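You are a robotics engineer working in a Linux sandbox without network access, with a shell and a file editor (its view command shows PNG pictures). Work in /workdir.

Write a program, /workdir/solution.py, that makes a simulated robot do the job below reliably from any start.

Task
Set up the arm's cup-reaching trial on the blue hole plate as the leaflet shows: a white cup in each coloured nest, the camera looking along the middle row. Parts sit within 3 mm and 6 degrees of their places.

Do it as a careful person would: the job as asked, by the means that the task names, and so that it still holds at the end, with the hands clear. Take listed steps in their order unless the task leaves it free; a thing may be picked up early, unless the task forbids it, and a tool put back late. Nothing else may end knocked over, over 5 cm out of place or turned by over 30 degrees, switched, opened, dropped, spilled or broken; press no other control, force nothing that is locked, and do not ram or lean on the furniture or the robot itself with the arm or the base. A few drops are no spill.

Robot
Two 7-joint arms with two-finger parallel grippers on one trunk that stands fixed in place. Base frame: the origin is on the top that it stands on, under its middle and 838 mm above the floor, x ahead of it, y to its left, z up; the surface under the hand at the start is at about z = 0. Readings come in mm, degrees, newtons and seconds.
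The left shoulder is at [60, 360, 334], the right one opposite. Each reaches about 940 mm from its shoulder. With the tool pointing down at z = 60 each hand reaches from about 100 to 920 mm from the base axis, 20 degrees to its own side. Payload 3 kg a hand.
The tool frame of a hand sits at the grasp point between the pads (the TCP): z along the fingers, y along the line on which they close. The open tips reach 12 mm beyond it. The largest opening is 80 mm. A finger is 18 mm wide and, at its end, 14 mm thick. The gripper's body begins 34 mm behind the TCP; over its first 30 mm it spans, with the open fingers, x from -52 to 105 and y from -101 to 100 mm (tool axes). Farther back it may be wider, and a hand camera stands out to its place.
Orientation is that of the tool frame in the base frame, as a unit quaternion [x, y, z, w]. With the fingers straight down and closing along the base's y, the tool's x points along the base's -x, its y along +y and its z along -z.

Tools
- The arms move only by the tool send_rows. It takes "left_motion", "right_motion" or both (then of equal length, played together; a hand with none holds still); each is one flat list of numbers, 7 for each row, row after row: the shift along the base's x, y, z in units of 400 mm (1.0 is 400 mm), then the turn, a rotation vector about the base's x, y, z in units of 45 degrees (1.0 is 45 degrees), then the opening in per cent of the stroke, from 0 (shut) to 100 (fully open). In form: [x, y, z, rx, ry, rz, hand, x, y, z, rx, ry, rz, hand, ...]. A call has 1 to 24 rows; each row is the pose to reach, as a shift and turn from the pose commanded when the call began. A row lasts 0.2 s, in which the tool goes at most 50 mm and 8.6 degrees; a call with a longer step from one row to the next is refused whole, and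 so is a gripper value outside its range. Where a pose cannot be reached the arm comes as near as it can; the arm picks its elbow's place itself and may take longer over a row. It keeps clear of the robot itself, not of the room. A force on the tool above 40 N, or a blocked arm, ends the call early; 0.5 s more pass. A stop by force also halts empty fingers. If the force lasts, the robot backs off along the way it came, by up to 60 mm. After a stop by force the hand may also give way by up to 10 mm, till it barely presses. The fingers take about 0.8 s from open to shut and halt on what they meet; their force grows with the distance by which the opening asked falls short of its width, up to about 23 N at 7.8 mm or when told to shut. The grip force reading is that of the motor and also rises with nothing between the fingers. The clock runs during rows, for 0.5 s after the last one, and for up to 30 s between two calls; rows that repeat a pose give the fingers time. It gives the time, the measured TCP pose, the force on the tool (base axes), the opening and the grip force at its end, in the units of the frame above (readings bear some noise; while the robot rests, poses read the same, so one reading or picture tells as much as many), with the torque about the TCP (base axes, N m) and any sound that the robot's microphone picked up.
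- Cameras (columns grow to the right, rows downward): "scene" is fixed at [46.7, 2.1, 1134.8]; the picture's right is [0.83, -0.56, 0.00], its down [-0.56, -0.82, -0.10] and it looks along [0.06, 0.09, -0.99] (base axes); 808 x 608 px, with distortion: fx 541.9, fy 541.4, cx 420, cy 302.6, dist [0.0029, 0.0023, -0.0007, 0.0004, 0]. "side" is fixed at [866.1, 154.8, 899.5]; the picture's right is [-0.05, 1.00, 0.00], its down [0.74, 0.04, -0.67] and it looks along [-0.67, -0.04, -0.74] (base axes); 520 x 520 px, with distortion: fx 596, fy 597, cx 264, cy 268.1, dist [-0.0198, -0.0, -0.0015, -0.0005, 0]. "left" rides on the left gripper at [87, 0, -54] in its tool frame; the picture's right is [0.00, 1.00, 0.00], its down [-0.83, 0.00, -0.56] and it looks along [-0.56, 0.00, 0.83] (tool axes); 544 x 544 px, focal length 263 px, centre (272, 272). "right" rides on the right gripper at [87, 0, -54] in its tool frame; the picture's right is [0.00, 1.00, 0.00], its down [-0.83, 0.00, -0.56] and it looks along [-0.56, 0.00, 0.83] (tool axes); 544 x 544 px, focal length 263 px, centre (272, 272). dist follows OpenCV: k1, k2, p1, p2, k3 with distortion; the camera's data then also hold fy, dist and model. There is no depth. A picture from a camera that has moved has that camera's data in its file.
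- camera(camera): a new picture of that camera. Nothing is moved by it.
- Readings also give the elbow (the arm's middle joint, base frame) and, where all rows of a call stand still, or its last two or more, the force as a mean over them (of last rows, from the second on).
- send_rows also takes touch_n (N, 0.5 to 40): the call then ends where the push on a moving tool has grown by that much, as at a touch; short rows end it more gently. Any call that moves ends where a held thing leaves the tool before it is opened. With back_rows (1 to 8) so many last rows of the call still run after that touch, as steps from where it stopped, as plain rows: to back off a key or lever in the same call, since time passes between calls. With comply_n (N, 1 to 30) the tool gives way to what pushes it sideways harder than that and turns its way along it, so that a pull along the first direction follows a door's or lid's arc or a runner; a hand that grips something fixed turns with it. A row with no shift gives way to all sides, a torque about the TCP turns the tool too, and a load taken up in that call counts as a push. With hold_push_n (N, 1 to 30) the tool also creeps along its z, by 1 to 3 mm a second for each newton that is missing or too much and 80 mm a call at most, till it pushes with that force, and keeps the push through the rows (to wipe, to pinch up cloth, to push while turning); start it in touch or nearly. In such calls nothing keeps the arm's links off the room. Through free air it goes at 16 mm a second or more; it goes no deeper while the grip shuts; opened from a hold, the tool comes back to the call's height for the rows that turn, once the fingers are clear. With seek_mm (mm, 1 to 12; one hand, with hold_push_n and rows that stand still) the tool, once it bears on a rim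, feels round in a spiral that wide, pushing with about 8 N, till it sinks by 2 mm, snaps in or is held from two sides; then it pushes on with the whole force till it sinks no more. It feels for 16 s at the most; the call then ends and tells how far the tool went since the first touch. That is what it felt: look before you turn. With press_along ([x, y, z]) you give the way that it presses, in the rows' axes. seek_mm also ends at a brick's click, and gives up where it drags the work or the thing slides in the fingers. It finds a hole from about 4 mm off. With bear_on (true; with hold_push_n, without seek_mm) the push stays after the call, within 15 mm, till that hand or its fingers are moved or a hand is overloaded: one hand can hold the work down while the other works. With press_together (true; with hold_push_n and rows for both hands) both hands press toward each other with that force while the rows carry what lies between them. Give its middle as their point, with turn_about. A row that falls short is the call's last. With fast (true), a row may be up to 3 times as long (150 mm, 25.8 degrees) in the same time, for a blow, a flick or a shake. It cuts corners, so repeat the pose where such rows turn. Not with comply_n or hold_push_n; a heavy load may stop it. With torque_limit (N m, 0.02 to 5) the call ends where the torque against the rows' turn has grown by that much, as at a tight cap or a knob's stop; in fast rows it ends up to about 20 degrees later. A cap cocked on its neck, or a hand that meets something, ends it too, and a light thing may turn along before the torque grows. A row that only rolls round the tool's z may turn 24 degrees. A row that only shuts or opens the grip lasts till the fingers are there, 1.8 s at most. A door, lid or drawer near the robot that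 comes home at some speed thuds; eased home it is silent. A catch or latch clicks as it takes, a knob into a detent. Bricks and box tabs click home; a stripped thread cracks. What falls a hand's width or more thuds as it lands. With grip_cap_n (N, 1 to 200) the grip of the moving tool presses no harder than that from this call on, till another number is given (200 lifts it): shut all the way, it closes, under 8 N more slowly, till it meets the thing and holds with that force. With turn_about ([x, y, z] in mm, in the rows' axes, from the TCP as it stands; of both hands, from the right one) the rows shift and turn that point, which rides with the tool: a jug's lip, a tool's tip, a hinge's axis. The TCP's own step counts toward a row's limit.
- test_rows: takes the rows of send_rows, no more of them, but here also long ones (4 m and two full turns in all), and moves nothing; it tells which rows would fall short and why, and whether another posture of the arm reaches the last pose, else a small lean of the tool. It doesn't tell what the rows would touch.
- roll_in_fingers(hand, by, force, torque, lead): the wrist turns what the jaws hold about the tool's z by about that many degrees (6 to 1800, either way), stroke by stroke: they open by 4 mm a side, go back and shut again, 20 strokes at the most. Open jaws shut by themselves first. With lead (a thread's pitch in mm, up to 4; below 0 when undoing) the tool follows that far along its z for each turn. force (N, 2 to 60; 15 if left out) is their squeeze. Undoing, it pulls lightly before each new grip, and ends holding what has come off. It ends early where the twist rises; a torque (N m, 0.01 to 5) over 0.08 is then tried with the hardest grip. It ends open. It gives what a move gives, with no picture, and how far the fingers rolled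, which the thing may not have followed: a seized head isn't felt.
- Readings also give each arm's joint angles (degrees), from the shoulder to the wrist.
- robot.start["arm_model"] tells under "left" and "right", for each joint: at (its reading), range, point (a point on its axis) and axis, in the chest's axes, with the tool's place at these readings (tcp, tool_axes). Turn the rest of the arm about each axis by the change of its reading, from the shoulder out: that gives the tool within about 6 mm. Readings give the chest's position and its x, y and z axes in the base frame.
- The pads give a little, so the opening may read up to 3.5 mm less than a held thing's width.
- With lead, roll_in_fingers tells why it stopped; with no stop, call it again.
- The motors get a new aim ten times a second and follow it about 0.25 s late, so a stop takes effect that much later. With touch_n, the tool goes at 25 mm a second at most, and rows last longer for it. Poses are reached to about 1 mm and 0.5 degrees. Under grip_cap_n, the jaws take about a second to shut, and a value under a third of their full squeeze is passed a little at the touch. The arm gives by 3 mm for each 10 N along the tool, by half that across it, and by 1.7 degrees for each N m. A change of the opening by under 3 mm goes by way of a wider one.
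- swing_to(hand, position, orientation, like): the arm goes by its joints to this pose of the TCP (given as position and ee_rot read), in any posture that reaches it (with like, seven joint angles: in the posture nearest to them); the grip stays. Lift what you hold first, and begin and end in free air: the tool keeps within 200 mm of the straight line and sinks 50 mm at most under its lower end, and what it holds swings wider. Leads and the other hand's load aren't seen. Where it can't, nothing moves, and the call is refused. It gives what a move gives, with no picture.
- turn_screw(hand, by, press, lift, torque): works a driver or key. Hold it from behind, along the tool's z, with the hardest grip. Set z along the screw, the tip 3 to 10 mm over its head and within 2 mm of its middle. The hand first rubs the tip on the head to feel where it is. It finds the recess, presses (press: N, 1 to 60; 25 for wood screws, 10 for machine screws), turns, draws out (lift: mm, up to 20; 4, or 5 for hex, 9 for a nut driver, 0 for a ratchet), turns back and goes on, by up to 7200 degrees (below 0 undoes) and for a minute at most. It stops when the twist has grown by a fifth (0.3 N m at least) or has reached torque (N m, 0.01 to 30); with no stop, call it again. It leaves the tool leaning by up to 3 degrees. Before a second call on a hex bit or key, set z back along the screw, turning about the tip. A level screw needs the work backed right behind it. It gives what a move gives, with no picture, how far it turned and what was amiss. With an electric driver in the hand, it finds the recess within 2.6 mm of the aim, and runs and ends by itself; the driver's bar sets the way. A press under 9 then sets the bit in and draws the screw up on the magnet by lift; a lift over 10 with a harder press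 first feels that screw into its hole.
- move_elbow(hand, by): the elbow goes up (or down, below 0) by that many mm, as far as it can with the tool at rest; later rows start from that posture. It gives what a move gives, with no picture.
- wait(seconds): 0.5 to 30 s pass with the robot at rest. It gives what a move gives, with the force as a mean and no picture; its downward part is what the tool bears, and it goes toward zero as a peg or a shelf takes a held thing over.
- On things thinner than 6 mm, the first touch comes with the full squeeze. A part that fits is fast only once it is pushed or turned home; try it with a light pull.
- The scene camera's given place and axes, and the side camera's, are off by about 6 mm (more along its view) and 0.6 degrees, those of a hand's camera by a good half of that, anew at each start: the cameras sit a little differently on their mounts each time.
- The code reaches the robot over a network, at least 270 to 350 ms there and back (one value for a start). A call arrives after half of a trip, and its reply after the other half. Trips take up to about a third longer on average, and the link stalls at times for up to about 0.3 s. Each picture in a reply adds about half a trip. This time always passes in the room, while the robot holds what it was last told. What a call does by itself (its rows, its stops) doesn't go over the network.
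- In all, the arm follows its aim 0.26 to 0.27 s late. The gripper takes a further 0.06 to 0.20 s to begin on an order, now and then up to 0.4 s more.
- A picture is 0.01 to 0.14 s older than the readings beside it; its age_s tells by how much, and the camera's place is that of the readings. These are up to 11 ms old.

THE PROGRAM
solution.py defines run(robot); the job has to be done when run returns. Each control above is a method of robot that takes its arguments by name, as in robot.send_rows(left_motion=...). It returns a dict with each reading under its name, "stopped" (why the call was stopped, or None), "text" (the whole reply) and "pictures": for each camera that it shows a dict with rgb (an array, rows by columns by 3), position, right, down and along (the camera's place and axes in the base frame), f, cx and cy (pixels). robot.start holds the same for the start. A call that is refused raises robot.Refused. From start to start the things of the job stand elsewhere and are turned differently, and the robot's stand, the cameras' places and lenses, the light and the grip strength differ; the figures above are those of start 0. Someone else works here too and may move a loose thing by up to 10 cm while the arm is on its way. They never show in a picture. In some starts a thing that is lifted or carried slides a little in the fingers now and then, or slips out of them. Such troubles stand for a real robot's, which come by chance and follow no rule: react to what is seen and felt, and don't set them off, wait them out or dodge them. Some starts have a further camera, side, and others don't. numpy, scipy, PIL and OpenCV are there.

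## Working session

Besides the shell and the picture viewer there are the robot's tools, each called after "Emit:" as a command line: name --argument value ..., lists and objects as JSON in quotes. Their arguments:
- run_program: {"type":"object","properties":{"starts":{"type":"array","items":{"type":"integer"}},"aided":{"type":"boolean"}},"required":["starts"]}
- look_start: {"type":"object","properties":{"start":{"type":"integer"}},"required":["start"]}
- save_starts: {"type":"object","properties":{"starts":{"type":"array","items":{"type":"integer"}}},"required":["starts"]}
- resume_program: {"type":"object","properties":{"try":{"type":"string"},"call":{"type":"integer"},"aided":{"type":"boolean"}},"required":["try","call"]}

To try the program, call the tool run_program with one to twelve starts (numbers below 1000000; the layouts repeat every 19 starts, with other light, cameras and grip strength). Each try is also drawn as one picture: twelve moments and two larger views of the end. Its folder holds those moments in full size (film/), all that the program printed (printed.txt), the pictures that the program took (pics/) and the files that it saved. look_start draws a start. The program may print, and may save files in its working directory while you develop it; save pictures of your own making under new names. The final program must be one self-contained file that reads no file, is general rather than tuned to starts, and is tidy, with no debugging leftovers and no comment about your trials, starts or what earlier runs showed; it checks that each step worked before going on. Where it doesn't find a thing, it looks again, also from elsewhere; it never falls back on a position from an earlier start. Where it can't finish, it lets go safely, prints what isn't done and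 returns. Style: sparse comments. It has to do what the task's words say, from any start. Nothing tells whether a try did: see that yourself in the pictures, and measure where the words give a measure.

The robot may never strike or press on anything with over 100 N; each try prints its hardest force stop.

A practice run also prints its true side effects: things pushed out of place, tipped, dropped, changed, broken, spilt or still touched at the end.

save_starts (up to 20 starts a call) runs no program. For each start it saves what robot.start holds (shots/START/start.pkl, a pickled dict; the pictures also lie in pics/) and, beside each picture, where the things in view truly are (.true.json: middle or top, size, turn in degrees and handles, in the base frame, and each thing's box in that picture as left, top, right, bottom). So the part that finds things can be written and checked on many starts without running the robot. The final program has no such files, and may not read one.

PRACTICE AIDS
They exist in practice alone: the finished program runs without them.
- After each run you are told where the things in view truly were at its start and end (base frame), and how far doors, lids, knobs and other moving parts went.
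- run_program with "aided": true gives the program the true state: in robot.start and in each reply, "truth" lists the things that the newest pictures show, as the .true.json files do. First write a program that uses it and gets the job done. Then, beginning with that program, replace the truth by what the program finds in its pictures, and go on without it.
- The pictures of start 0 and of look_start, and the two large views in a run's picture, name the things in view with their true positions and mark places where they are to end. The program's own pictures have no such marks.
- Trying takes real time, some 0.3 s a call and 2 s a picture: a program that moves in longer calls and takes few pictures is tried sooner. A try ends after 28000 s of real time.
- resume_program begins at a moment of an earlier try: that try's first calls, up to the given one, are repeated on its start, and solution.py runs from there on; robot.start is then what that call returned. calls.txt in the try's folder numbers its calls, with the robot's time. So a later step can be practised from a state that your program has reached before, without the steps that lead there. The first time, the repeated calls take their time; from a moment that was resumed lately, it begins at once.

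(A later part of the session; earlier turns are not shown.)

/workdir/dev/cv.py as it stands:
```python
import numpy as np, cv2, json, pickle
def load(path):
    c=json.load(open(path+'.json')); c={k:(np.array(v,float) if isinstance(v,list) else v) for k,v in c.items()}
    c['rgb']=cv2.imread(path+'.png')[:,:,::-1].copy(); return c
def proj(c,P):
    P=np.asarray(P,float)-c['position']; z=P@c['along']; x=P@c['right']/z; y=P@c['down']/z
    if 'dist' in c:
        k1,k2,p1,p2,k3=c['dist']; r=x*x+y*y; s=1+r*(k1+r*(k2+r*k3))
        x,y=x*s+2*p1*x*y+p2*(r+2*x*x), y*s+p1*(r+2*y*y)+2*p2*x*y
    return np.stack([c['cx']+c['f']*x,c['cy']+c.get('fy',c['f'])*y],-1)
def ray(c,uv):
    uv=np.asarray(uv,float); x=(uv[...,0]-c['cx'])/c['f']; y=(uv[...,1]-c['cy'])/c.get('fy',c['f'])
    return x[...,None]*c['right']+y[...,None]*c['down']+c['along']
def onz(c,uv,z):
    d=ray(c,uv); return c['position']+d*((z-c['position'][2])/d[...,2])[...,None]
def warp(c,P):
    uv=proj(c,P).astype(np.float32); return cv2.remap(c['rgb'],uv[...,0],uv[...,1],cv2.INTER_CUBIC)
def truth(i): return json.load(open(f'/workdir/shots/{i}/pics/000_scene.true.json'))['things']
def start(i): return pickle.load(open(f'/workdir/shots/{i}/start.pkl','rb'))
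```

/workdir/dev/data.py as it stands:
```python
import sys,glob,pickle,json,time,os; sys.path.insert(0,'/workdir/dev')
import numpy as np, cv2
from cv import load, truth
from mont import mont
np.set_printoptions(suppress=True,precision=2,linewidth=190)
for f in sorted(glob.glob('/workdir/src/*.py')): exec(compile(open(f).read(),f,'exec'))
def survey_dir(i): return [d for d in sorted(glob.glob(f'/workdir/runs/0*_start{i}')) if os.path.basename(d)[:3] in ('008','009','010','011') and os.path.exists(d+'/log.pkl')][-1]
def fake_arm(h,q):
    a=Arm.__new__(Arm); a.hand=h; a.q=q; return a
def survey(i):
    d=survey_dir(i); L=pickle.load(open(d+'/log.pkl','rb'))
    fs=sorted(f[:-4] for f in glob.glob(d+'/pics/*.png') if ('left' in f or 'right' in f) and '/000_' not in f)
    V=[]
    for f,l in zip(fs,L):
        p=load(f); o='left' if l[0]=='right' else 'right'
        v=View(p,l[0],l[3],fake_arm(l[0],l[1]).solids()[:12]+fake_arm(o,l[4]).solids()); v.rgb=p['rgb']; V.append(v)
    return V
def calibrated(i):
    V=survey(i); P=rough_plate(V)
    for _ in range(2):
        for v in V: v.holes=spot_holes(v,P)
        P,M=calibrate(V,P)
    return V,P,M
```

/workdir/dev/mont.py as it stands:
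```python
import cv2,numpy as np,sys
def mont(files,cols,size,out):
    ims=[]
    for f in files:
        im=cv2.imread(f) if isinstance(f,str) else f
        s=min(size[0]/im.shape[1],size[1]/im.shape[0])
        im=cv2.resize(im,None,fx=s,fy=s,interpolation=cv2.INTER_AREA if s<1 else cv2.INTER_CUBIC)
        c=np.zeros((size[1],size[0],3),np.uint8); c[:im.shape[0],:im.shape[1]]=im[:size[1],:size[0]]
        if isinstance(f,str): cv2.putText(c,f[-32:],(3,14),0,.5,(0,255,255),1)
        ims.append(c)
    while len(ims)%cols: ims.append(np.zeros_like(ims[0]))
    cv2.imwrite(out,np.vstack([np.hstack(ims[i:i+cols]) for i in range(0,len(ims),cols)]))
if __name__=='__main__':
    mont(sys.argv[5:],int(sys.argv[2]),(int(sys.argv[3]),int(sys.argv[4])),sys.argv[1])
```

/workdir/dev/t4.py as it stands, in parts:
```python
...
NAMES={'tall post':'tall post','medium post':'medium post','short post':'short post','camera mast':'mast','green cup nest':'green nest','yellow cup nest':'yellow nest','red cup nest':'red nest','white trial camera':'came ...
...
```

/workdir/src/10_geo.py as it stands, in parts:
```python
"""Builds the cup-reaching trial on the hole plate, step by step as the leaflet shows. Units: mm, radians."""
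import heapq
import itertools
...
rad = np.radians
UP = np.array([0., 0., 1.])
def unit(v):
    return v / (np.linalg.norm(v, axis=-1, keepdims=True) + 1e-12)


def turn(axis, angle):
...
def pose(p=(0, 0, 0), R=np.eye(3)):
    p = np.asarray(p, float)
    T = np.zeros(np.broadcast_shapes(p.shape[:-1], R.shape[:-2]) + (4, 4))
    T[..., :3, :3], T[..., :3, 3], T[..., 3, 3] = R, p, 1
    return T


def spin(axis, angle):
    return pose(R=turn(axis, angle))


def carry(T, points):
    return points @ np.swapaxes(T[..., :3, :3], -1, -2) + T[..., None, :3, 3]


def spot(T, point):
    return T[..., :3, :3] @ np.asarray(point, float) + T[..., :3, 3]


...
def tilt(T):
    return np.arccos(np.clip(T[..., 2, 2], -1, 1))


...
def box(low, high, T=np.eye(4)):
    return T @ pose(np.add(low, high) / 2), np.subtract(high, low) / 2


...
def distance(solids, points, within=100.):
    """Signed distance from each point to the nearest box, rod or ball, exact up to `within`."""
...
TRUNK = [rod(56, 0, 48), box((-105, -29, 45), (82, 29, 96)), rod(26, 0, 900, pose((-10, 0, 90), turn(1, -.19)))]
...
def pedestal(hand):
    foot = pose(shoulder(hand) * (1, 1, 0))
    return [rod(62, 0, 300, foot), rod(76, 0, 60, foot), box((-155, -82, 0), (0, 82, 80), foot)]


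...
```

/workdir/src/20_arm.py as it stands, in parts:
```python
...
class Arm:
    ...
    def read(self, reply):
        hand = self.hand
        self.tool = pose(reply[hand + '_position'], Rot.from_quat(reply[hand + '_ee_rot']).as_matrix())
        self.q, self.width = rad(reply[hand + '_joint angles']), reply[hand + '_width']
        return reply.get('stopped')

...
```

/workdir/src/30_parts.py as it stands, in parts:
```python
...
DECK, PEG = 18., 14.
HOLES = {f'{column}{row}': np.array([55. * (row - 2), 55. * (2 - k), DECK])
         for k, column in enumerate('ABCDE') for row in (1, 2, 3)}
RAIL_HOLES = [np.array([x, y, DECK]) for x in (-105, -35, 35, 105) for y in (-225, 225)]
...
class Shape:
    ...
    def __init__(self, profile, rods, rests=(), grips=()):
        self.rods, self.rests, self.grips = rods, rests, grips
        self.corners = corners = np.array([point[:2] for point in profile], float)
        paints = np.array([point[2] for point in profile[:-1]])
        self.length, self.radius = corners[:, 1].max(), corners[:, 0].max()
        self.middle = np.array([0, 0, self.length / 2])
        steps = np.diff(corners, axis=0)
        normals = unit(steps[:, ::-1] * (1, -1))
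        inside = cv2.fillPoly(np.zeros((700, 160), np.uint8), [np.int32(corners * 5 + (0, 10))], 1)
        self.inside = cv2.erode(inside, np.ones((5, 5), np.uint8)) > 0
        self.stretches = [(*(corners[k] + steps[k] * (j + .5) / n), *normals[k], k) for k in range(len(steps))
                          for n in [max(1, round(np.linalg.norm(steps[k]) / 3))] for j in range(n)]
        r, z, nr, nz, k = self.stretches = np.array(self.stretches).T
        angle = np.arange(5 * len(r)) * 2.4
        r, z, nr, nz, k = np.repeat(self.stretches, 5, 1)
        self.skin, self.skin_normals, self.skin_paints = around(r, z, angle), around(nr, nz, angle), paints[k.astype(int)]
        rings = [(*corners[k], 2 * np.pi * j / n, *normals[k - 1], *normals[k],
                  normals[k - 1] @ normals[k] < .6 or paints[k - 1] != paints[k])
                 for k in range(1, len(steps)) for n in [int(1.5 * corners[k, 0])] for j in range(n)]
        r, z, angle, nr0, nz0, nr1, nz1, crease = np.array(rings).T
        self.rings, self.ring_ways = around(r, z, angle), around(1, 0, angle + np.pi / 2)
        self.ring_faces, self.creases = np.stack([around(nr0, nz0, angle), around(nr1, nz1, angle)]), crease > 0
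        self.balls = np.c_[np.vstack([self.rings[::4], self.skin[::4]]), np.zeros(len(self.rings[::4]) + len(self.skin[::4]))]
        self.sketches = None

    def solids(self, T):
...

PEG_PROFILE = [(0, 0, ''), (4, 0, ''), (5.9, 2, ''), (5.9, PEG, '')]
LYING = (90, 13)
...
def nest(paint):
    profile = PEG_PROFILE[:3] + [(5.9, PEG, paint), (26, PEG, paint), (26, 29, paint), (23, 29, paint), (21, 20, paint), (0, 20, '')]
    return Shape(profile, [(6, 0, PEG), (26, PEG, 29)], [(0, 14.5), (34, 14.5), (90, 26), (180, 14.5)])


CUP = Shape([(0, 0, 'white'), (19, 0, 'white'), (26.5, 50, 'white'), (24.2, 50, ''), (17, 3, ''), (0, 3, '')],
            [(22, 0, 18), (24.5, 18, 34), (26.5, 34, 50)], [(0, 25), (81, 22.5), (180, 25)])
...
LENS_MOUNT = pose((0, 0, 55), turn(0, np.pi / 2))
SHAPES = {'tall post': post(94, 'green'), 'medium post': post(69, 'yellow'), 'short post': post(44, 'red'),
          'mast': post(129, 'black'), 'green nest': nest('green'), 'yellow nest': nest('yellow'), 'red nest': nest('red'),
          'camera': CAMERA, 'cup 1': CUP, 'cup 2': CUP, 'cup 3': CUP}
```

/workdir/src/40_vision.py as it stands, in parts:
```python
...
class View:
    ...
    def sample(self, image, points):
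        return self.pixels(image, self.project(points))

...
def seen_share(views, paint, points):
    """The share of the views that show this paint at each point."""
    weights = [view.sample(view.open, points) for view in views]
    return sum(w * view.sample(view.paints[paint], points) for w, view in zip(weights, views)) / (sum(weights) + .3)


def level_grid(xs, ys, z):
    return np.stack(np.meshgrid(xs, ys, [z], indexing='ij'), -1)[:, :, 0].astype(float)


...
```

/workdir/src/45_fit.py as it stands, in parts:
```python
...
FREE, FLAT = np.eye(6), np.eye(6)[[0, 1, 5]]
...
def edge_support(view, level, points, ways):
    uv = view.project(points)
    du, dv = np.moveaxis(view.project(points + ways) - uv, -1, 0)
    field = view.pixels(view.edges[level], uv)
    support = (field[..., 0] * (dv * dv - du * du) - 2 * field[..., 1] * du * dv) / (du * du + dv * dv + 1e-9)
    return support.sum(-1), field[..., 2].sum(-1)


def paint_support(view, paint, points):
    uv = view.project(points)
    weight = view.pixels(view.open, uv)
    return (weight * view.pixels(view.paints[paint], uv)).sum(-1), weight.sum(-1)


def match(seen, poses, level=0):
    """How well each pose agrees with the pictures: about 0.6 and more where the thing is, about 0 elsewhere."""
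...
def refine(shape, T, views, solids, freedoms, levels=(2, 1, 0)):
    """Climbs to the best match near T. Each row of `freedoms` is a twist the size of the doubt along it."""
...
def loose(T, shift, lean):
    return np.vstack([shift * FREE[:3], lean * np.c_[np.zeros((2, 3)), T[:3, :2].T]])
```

View /workdir/dev/m1.png

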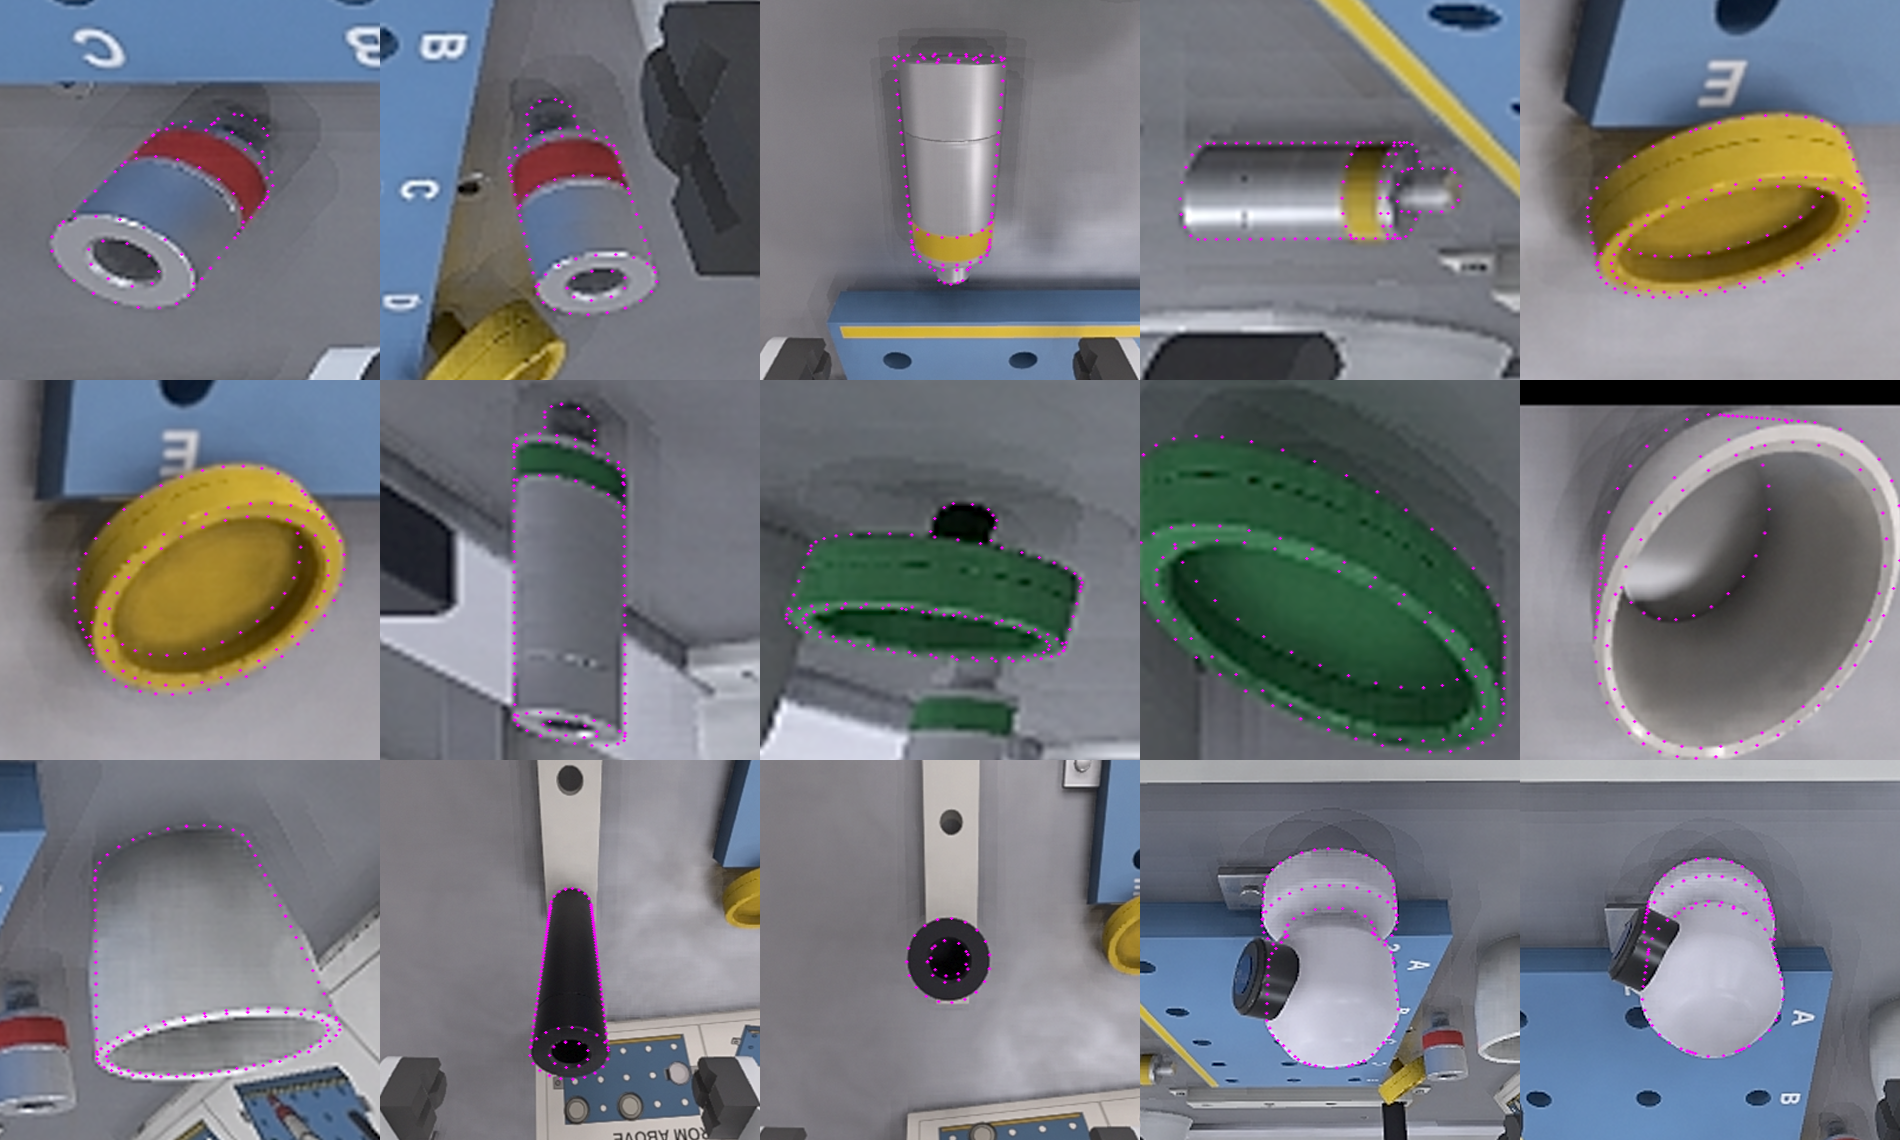

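```bash
cd /workdir; cat > dev/t5.py <<'E'
from data import *
ims=[]
for i,ks in ((0,(1,0,4,5)),(4,(1,5))):
    V,P,M=calibrated(i); t=[t for t in truth(i) if t['name']=='leaflet'][0]
    L=pose((*t['centre'][:2],0),turn(2,rad(t['yaw']+90)))
    F=L@pose((-96.5,0,0),turn(1,-np.arctan2(265,193)))
    g=level_grid(np.arange(360,-30,-.8),np.arange(240,-240,-.8),0)
    for k in ks:
        im=V[k].sample(V[k].rgb,carry(F,g))[:,:,::-1].copy()
        cv2.rectangle(im,(int(30/.8),int((360-328)/.8)),(int(450/.8),int(360/.8)),(0,255,0),1); ims.append(im)
mont(ims,3,(600,488),'/workdir/dev/m1.png')
E
python dev/t5.py
```

```text
(no output)
```

View /workdir/dev/m1.png

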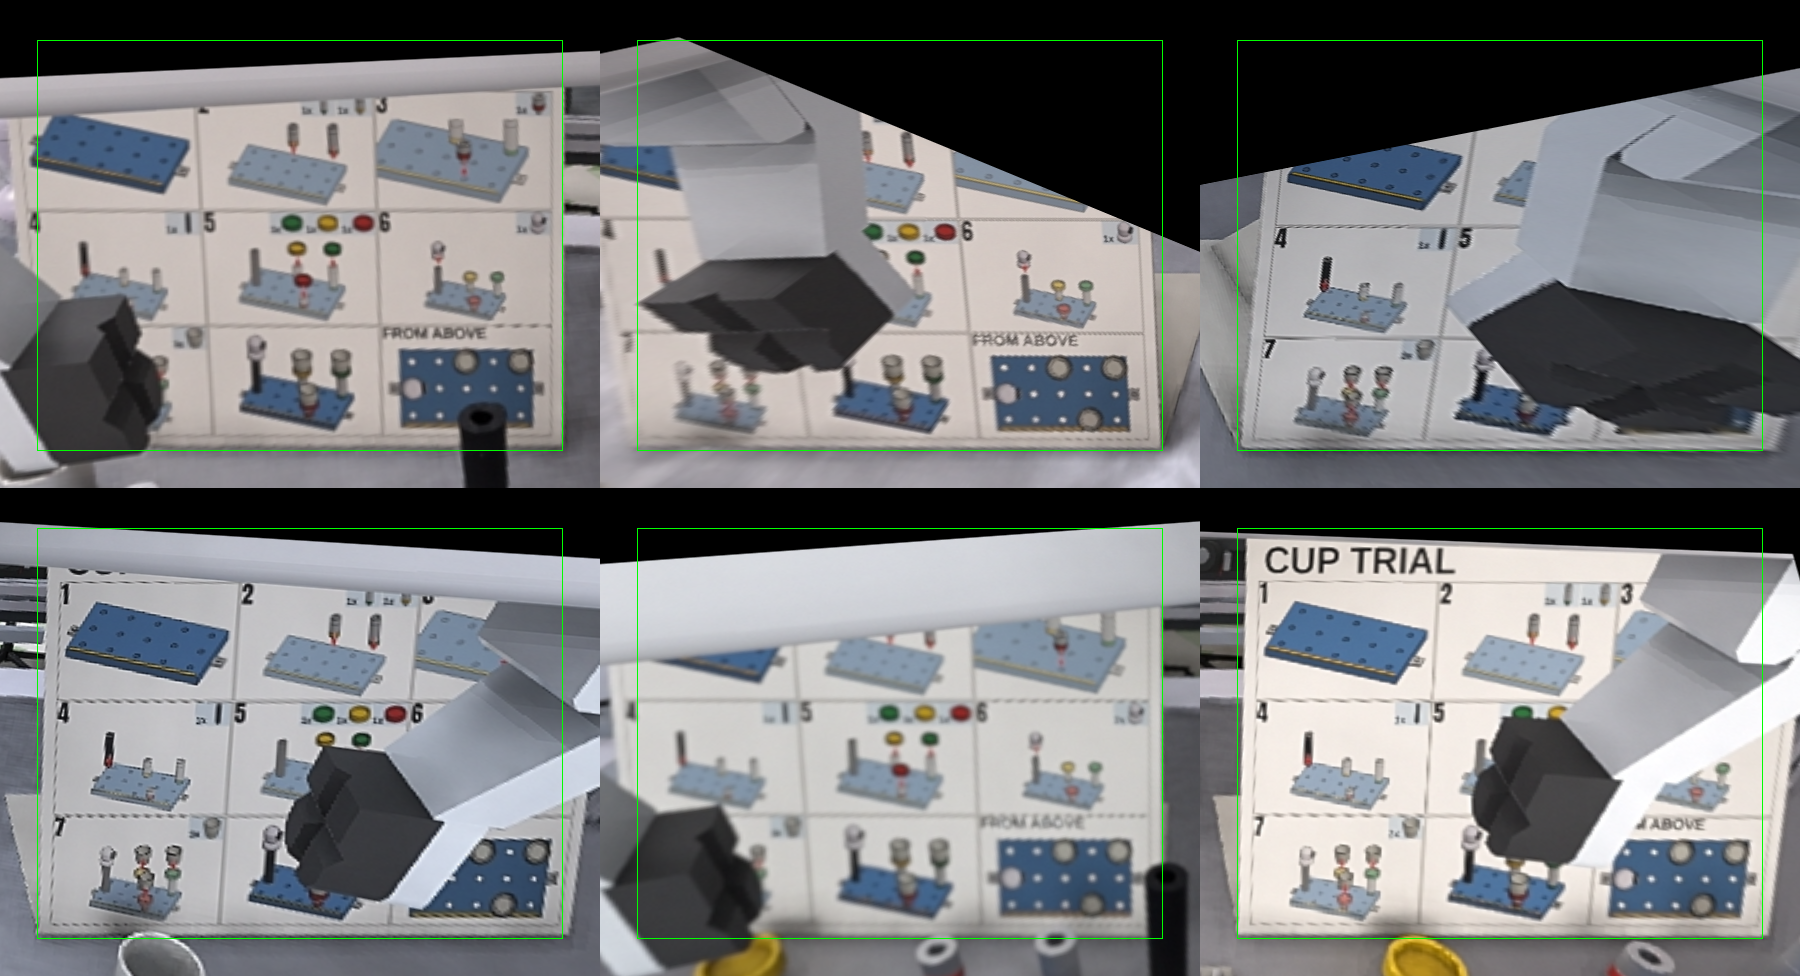

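```bash
cd /workdir; cat > dev/t5.py <<'E'
from data import *
ims=[]
for i in (0,4,7,10):
    V,P,M=calibrated(i); t=[t for t in truth(i) if t['name']=='leaflet'][0]
    L=pose((*t['centre'][:2],0),turn(2,rad(t['yaw']+90)))
    g=level_grid(np.arange(220,20,-2),np.arange(190,-190,-2),0); best=[]
    for sl in np.arange(56,68,1.):
        for x0 in np.arange(-102,-88,1.):
            F=L@pose((x0,0,0),turn(1,-rad(sl))); a,b=[V[k].sample(V[k].rgb[...,0].astype(np.float32),carry(F,g)) for k in (1,5)]
            m=(V[1].sample(V[1].open,carry(F,g))*V[5].sample(V[5].open,carry(F,g)))>.9
            best.append((np.corrcoef(a[m],b[m])[0,1],sl,x0))
    _,sl,x0=max(best); print(max(best)); F=L@pose((x0,0,0),turn(1,-rad(sl)))
    g=level_grid(np.arange(320,-20,-.5),np.arange(230,-230,-.5),0)
    if i in (4,7):
        im=V[5].sample(V[5].rgb,carry(F,g))[:,:,::-1].copy()
        for u in range(0,301,50): cv2.line(im,(0,640-2*u),(25,640-2*u),(0,255,0),1)
        for u in range(-200,201,50): cv2.line(im,(460-2*u,655),(460-2*u,680),(0,255,0),1)
        ims.append(im)
mont(ims,2,(920,680),'/workdir/dev/m1.png')
E
python dev/t5.py
```

```text
(np.float64(0.9634959569608545), np.float64(60.0), np.float64(-101.0))
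(np.float64(0.9814307454549499), np.float64(60.0), np.float64(-101.0))
(np.float64(0.9159207714748888), np.float64(60.0), np.float64(-98.0))
(np.float64(0.933142932525243), np.float64(60.0), np.float64(-100.0))
```

View /workdir/dev/m1.png

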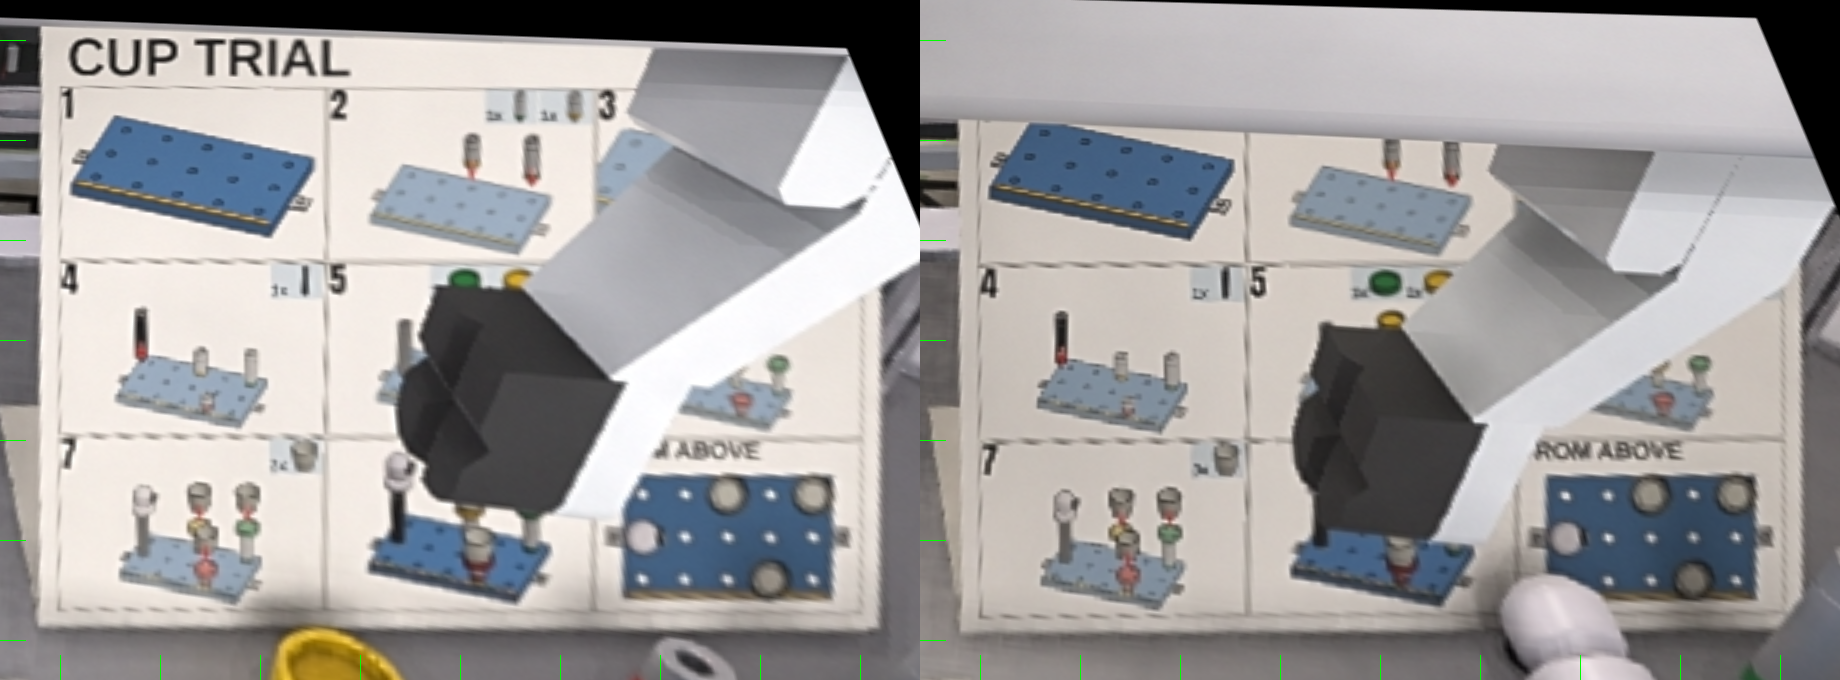

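```bash
cd /workdir; python - <<'E'
s=open('/workdir/src/30_parts.py').read()
s=s.replace('''        self.sketches = None
''','''        self.paint = next(paint for paint in paints if paint)
        self.anchor = self.skin[self.skin_paints == self.paint, 2].mean()
''')
s=s.replace('''PEG_PROFILE = ''','''class Leaflet:
    """The leaflet's stand, known by its edges, its printed grid and its blue drawings; the origin is under its face."""
    face = spin(1, rad(-60))
    middle, radius = spot(face, (150, 0, 0)), 150
    across = np.array([(u, y, 0) for u in (6, 101, 189, 276) for y in range(-195, 200, 15)], float)
    upward = np.array([(u, y, 0) for y in (-210, -67, 67, 210) for u in range(15, 300, 15)], float)
    balls = carry(face, np.vstack([across, upward]))
    ways = carry(face, np.repeat([(0., 1, 0), (1, 0, 0)], (len(across), len(upward)), 0))
    drawings = carry(face, np.array([(u + du, y + dy, 0.) for u, y in ((44, -128), (233, 132), (40, -8))
                                     for du in (-8, 8) for dy in (-22, 22)]))

    def outline(self, eye):
        return self.balls, self.ways, self.drawings, np.array(['blue'] * len(self.drawings))

    def solids(self, T):
        return [box((0, -212, -60), (308, 212, 2), T @ self.face), box((60, -212, 0), (200, 212, 100), T),
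                box((120, -212, 0), (200, 212, 230), T)]


PEG_PROFILE = ''')
s=s.replace("PEG_PROFILE[:3] + [(5.9, PEG, paint), (26, PEG, paint), (26, 29, paint), (23, 29, paint), (21, 20, paint)","PEG_PROFILE + [(26, PEG, paint), (26, 29, paint), (23, 29, paint), (22.3, 20, paint)")
s=s.replace("SHAPES = {","LEAFLET = Leaflet()\nSHAPES = {")
s+='''

def fixtures(plate):
    """The table with its plate and rails, and the robot's trunk."""
    return TRUNK + [box((-900, -900, -200), (900, 900, 0), plate), box((-80, -135, 0), (80, 135, DECK), plate),
                    box((-12, -158, 0), (12, 158, 5), plate)] + [
        box((-reach, y - 16, 0), (reach, y + 16, top), plate) for y in (-225, 225) for reach, top in ((125, DECK), (147, 5))]


def on_plate(plate, point):
    return plate @ pose(point)
'''
open('/workdir/src/30_parts.py','w').write(s)
E
cat >> src/45_fit.py <<'E'


def find_leaflet(views, plate):
    places = level_grid(np.arange(60, 400, 8), np.arange(-350, 350, 8), 0).reshape(-1, 3)
    poses = (plate @ pose(places[:, None], turn(2, rad(np.arange(-45, 46, 3))))).reshape(-1, 4, 4)
    blue = np.concatenate([seen_share(views, 'blue', carry(some, LEAFLET.drawings)).mean(1) for some in np.array_split(poses, 8)])
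    poses = poses[np.argsort(-blue)[:600]]
    scores = match([(view, 1, *LEAFLET.outline(None)) for view in views], poses, 2)
    return max((refine(LEAFLET, T, views, [], FLAT * [[6], [6], [2]], (2, 1)) for T in poses[np.argsort(-scores)[:3]]),
               key=lambda fit: fit[1])


@functools.cache
def sketches(shape):
    """A few edge and surface points of the shape as seen from every tenth degree off its axis."""
    outlines = [shape.outline(shape.middle + 350 * np.array([np.sin(a), 0, np.cos(a)])) for a in rad(np.arange(.1, 181, 10))]
    few = [[part[np.linspace(0, len(part) - 1, count).astype(int)] if len(part) else np.full((count, 3), 1e4)
            for part, count in zip(outline, (36, 36, 8))] for outline in outlines]
    points, ways, skin = (np.float32(part) for part in zip(*few))
    return np.concatenate([points - shape.middle, ways, skin - shape.middle], 1, dtype=np.float32)


def rough_match(shape, poses, views):
    centres, axes = spot(poses, shape.middle), poses[:, :3, 2]
    edges, colours = np.zeros((2, len(poses))), np.zeros((2, len(poses)))
    for view in views:
        sight = view.place[:3, 3] - centres
        reach = np.linalg.norm(sight, axis=1)
        k = np.flatnonzero((view.sample(view.open, centres[:, None])[:, 0] > 0) & (reach < 620))
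        if len(k):
            rise = (sight[k] * axes[k]).sum(1)
            toward = unit(sight[k] - rise[:, None] * axes[k])
            table = sketches(shape)[np.degrees(np.arccos(rise / reach[k]) / 10).round().astype(int)]
            table = table @ np.float32(np.stack([toward, np.cross(axes[k], toward), axes[k]], 1))
            weight = np.minimum(1, (330 / reach[k]) ** 2)
            edges[:, k] += weight * edge_support(view, 2, table[:, :36] + centres[k, None], table[:, 36:72])
            colours[:, k] += weight * paint_support(view, shape.paint, table[:, 72:] + centres[k, None])
    return edges[0] / (edges[1] + 18) * (.1 + (colours[0] + .5) / (colours[1] + 2))


def likely_poses(shape, views, plate, solids):
    """Resting poses all over the table that look most like the shape, best first."""
    floor = carry(plate, level_grid(np.arange(-420, 420, 6), np.arange(-500, 560, 6), 0))
    blurred = [cv2.dilate(view.paints[shape.paint], np.ones((9, 9))) for view in views]
    poses = [plate @ pose(np.array(list(HOLES.values()) + RAIL_HOLES) - PEG * UP)]
    for lean, height in shape.rests:
        anchors = floor + UP * (height + (shape.anchor - shape.middle[2]) * np.cos(rad(lean)))
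        anchors = anchors + DECK * UP * (distance(solids, floor + 10 * UP) < 0)[..., None]
        share = sum(view.sample(image * view.open, anchors) for view, image in zip(views, blurred)) / (
            sum(view.sample(view.open, anchors) for view in views) + .5)
        anchors = anchors[(share > .3) & (distance(solids, anchors) > 8)]
        headings = rad(np.arange(0, 360, 15 if shape.length > 60 > 2 * shape.radius + 20 else 24) if lean % 180 else [0])
        poses.append((pose(anchors[:, None], turn(2, headings) @ turn(1, rad(lean))) @ pose(-shape.anchor * UP)).reshape(-1, 4, 4))
    poses = np.concatenate(poses)
    poses = poses[distance(solids, carry(poses, np.outer([PEG + 5, shape.length - 5], UP))).min(1) > 4]
    scores = np.concatenate([rough_match(shape, some, views) for some in np.array_split(poses, 1 + len(poses) // 8000)])
    while len(poses) and scores.max() > 0:
        best = poses[scores.argmax()]
        yield best, scores.max()
        other = (np.linalg.norm(spot(poses, shape.middle) - spot(best, shape.middle), axis=1) > 16) | (poses[:, :3, 2] @ best[:3, 2] < .75)
        poses, scores = poses[other], scores[other]
E
sed -i 's/^import heapq/import functools\nimport heapq/' src/10_geo.py
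cat > dev/t6.py <<'E'
from t4 import *
for i in map(int,sys.argv[1:]):
    V,P,M=calibrated(i); t0=time.time(); L,s=find_leaflet(V,P); t=[t for t in truth(i) if t['name']=='leaflet'][0]
    print('START',i,'leaflet',round(s,2),(spot(L,(100,0,0))-t['centre'])[:2],round(np.degrees(np.arctan2(L[1,0],L[0,0]))-90-t['yaw'],1),round(time.time()-t0,1))
    solids=fixtures(P)+LEAFLET.solids(L)+pedestal('left')+pedestal('right')
    for name,sh in SHAPES.items():
        if name in('cup 2','cup 3'): continue
        tr=[t for t in truth(i) if NAMES.get(t['name'])==name]; t0=time.time(); C=list(itertools.islice(likely_poses(sh,V,P,solids),7 if sh is CUP else 4)); t1=time.time()-t0; out=''
        for T,s0 in C:
            T,s=refine(sh,T,V,solids,loose(T,4,8)); e=min(np.linalg.norm(spot(T,sh.middle)-t['centre'])+abs(np.degrees(tilt(T))-t['tilt'])/3 for t in tr)
            out+=f' {s0:.2f}>{s:.2f}'+('*' if e<6 else f'({e:.0f})')
        print(' ',name.ljust(12),f'{t1:.1f}s',out)
E
python dev/t6.py 0 7
```

```text
START 0 leaflet 0.65 [0.46 0.39] -0.1 2.1
  tall post    0.3s  0.30>0.36(197) 0.22>0.16(165) 0.19>0.28(180) 0.17>0.41*
  medium post  0.7s  0.37>0.35* 0.23>0.18(240) 0.22>0.15(234) 0.21>0.16(266)
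  short post   0.3s  0.48>0.34(361) 0.41>0.33(405) 0.34>0.34(367) 0.30>0.34(367)
  mast         1.4s  0.61>0.71* 0.53>0.66(73) 0.16>0.69* 0.14>0.68*
  green nest   0.4s  0.75>0.60* 0.32>0.46(13) 0.32>0.45(14) 0.29>0.46(16)
  yellow nest  0.9s  0.73>0.57* 0.48>0.39(10) 0.40>0.42(12) 0.24>0.35(43)
  red nest     0.5s  1.03>0.67* 0.43>0.60(12) 0.41>0.66* 0.38>0.58(13)
  camera       26.7s  0.62>0.57* 0.54>0.32(204) 0.52>0.32(123) 0.45>0.26(148)
  cup 1        10.2s  0.74>0.54* 0.65>0.45* 0.65>0.52* 0.38>0.27(66) 0.38>0.25(48) 0.36>0.26(64) 0.35>0.23(65)
START 7 leaflet 0.6 [ 1.11 -0.21] 0.2 2.1
  tall post    0.3s  0.22>0.45* 0.14>0.15(275) 0.14>0.17(280) 0.14>0.12(304)
  medium post  1.0s  0.31>0.29(136) 0.25>0.19(144) 0.23>0.55* 0.23>0.19(134)
  short post   0.3s  0.54>0.37(626) 0.52>0.35(678) 0.33>0.36(641) 0.31>0.39(638)
  mast         1.6s  0.65>0.75* 0.51>0.70(73) 0.20>0.74* 0.18>0.73*
  green nest   0.6s  0.66>0.63* 0.42>0.39(11) 0.36>0.62* 0.28>0.63*
  yellow nest  1.4s  0.98>0.65* 0.45>0.66* 0.43>0.66* 0.43>0.28(36)
  red nest     0.5s  1.12>0.71* 0.56>0.66(8) 0.48>0.65(9) 0.45>0.65*
  camera       27.3s  0.52>0.33(47) 0.47>0.24(366) 0.41>0.31(427) 0.41>0.26(371)
  cup 1        10.4s  0.82>0.55* 0.75>0.51* 0.47>0.38* 0.40>0.35(427) 0.38>0.27(69) 0.36>0.28(385) 0.33>0.42(184)
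```

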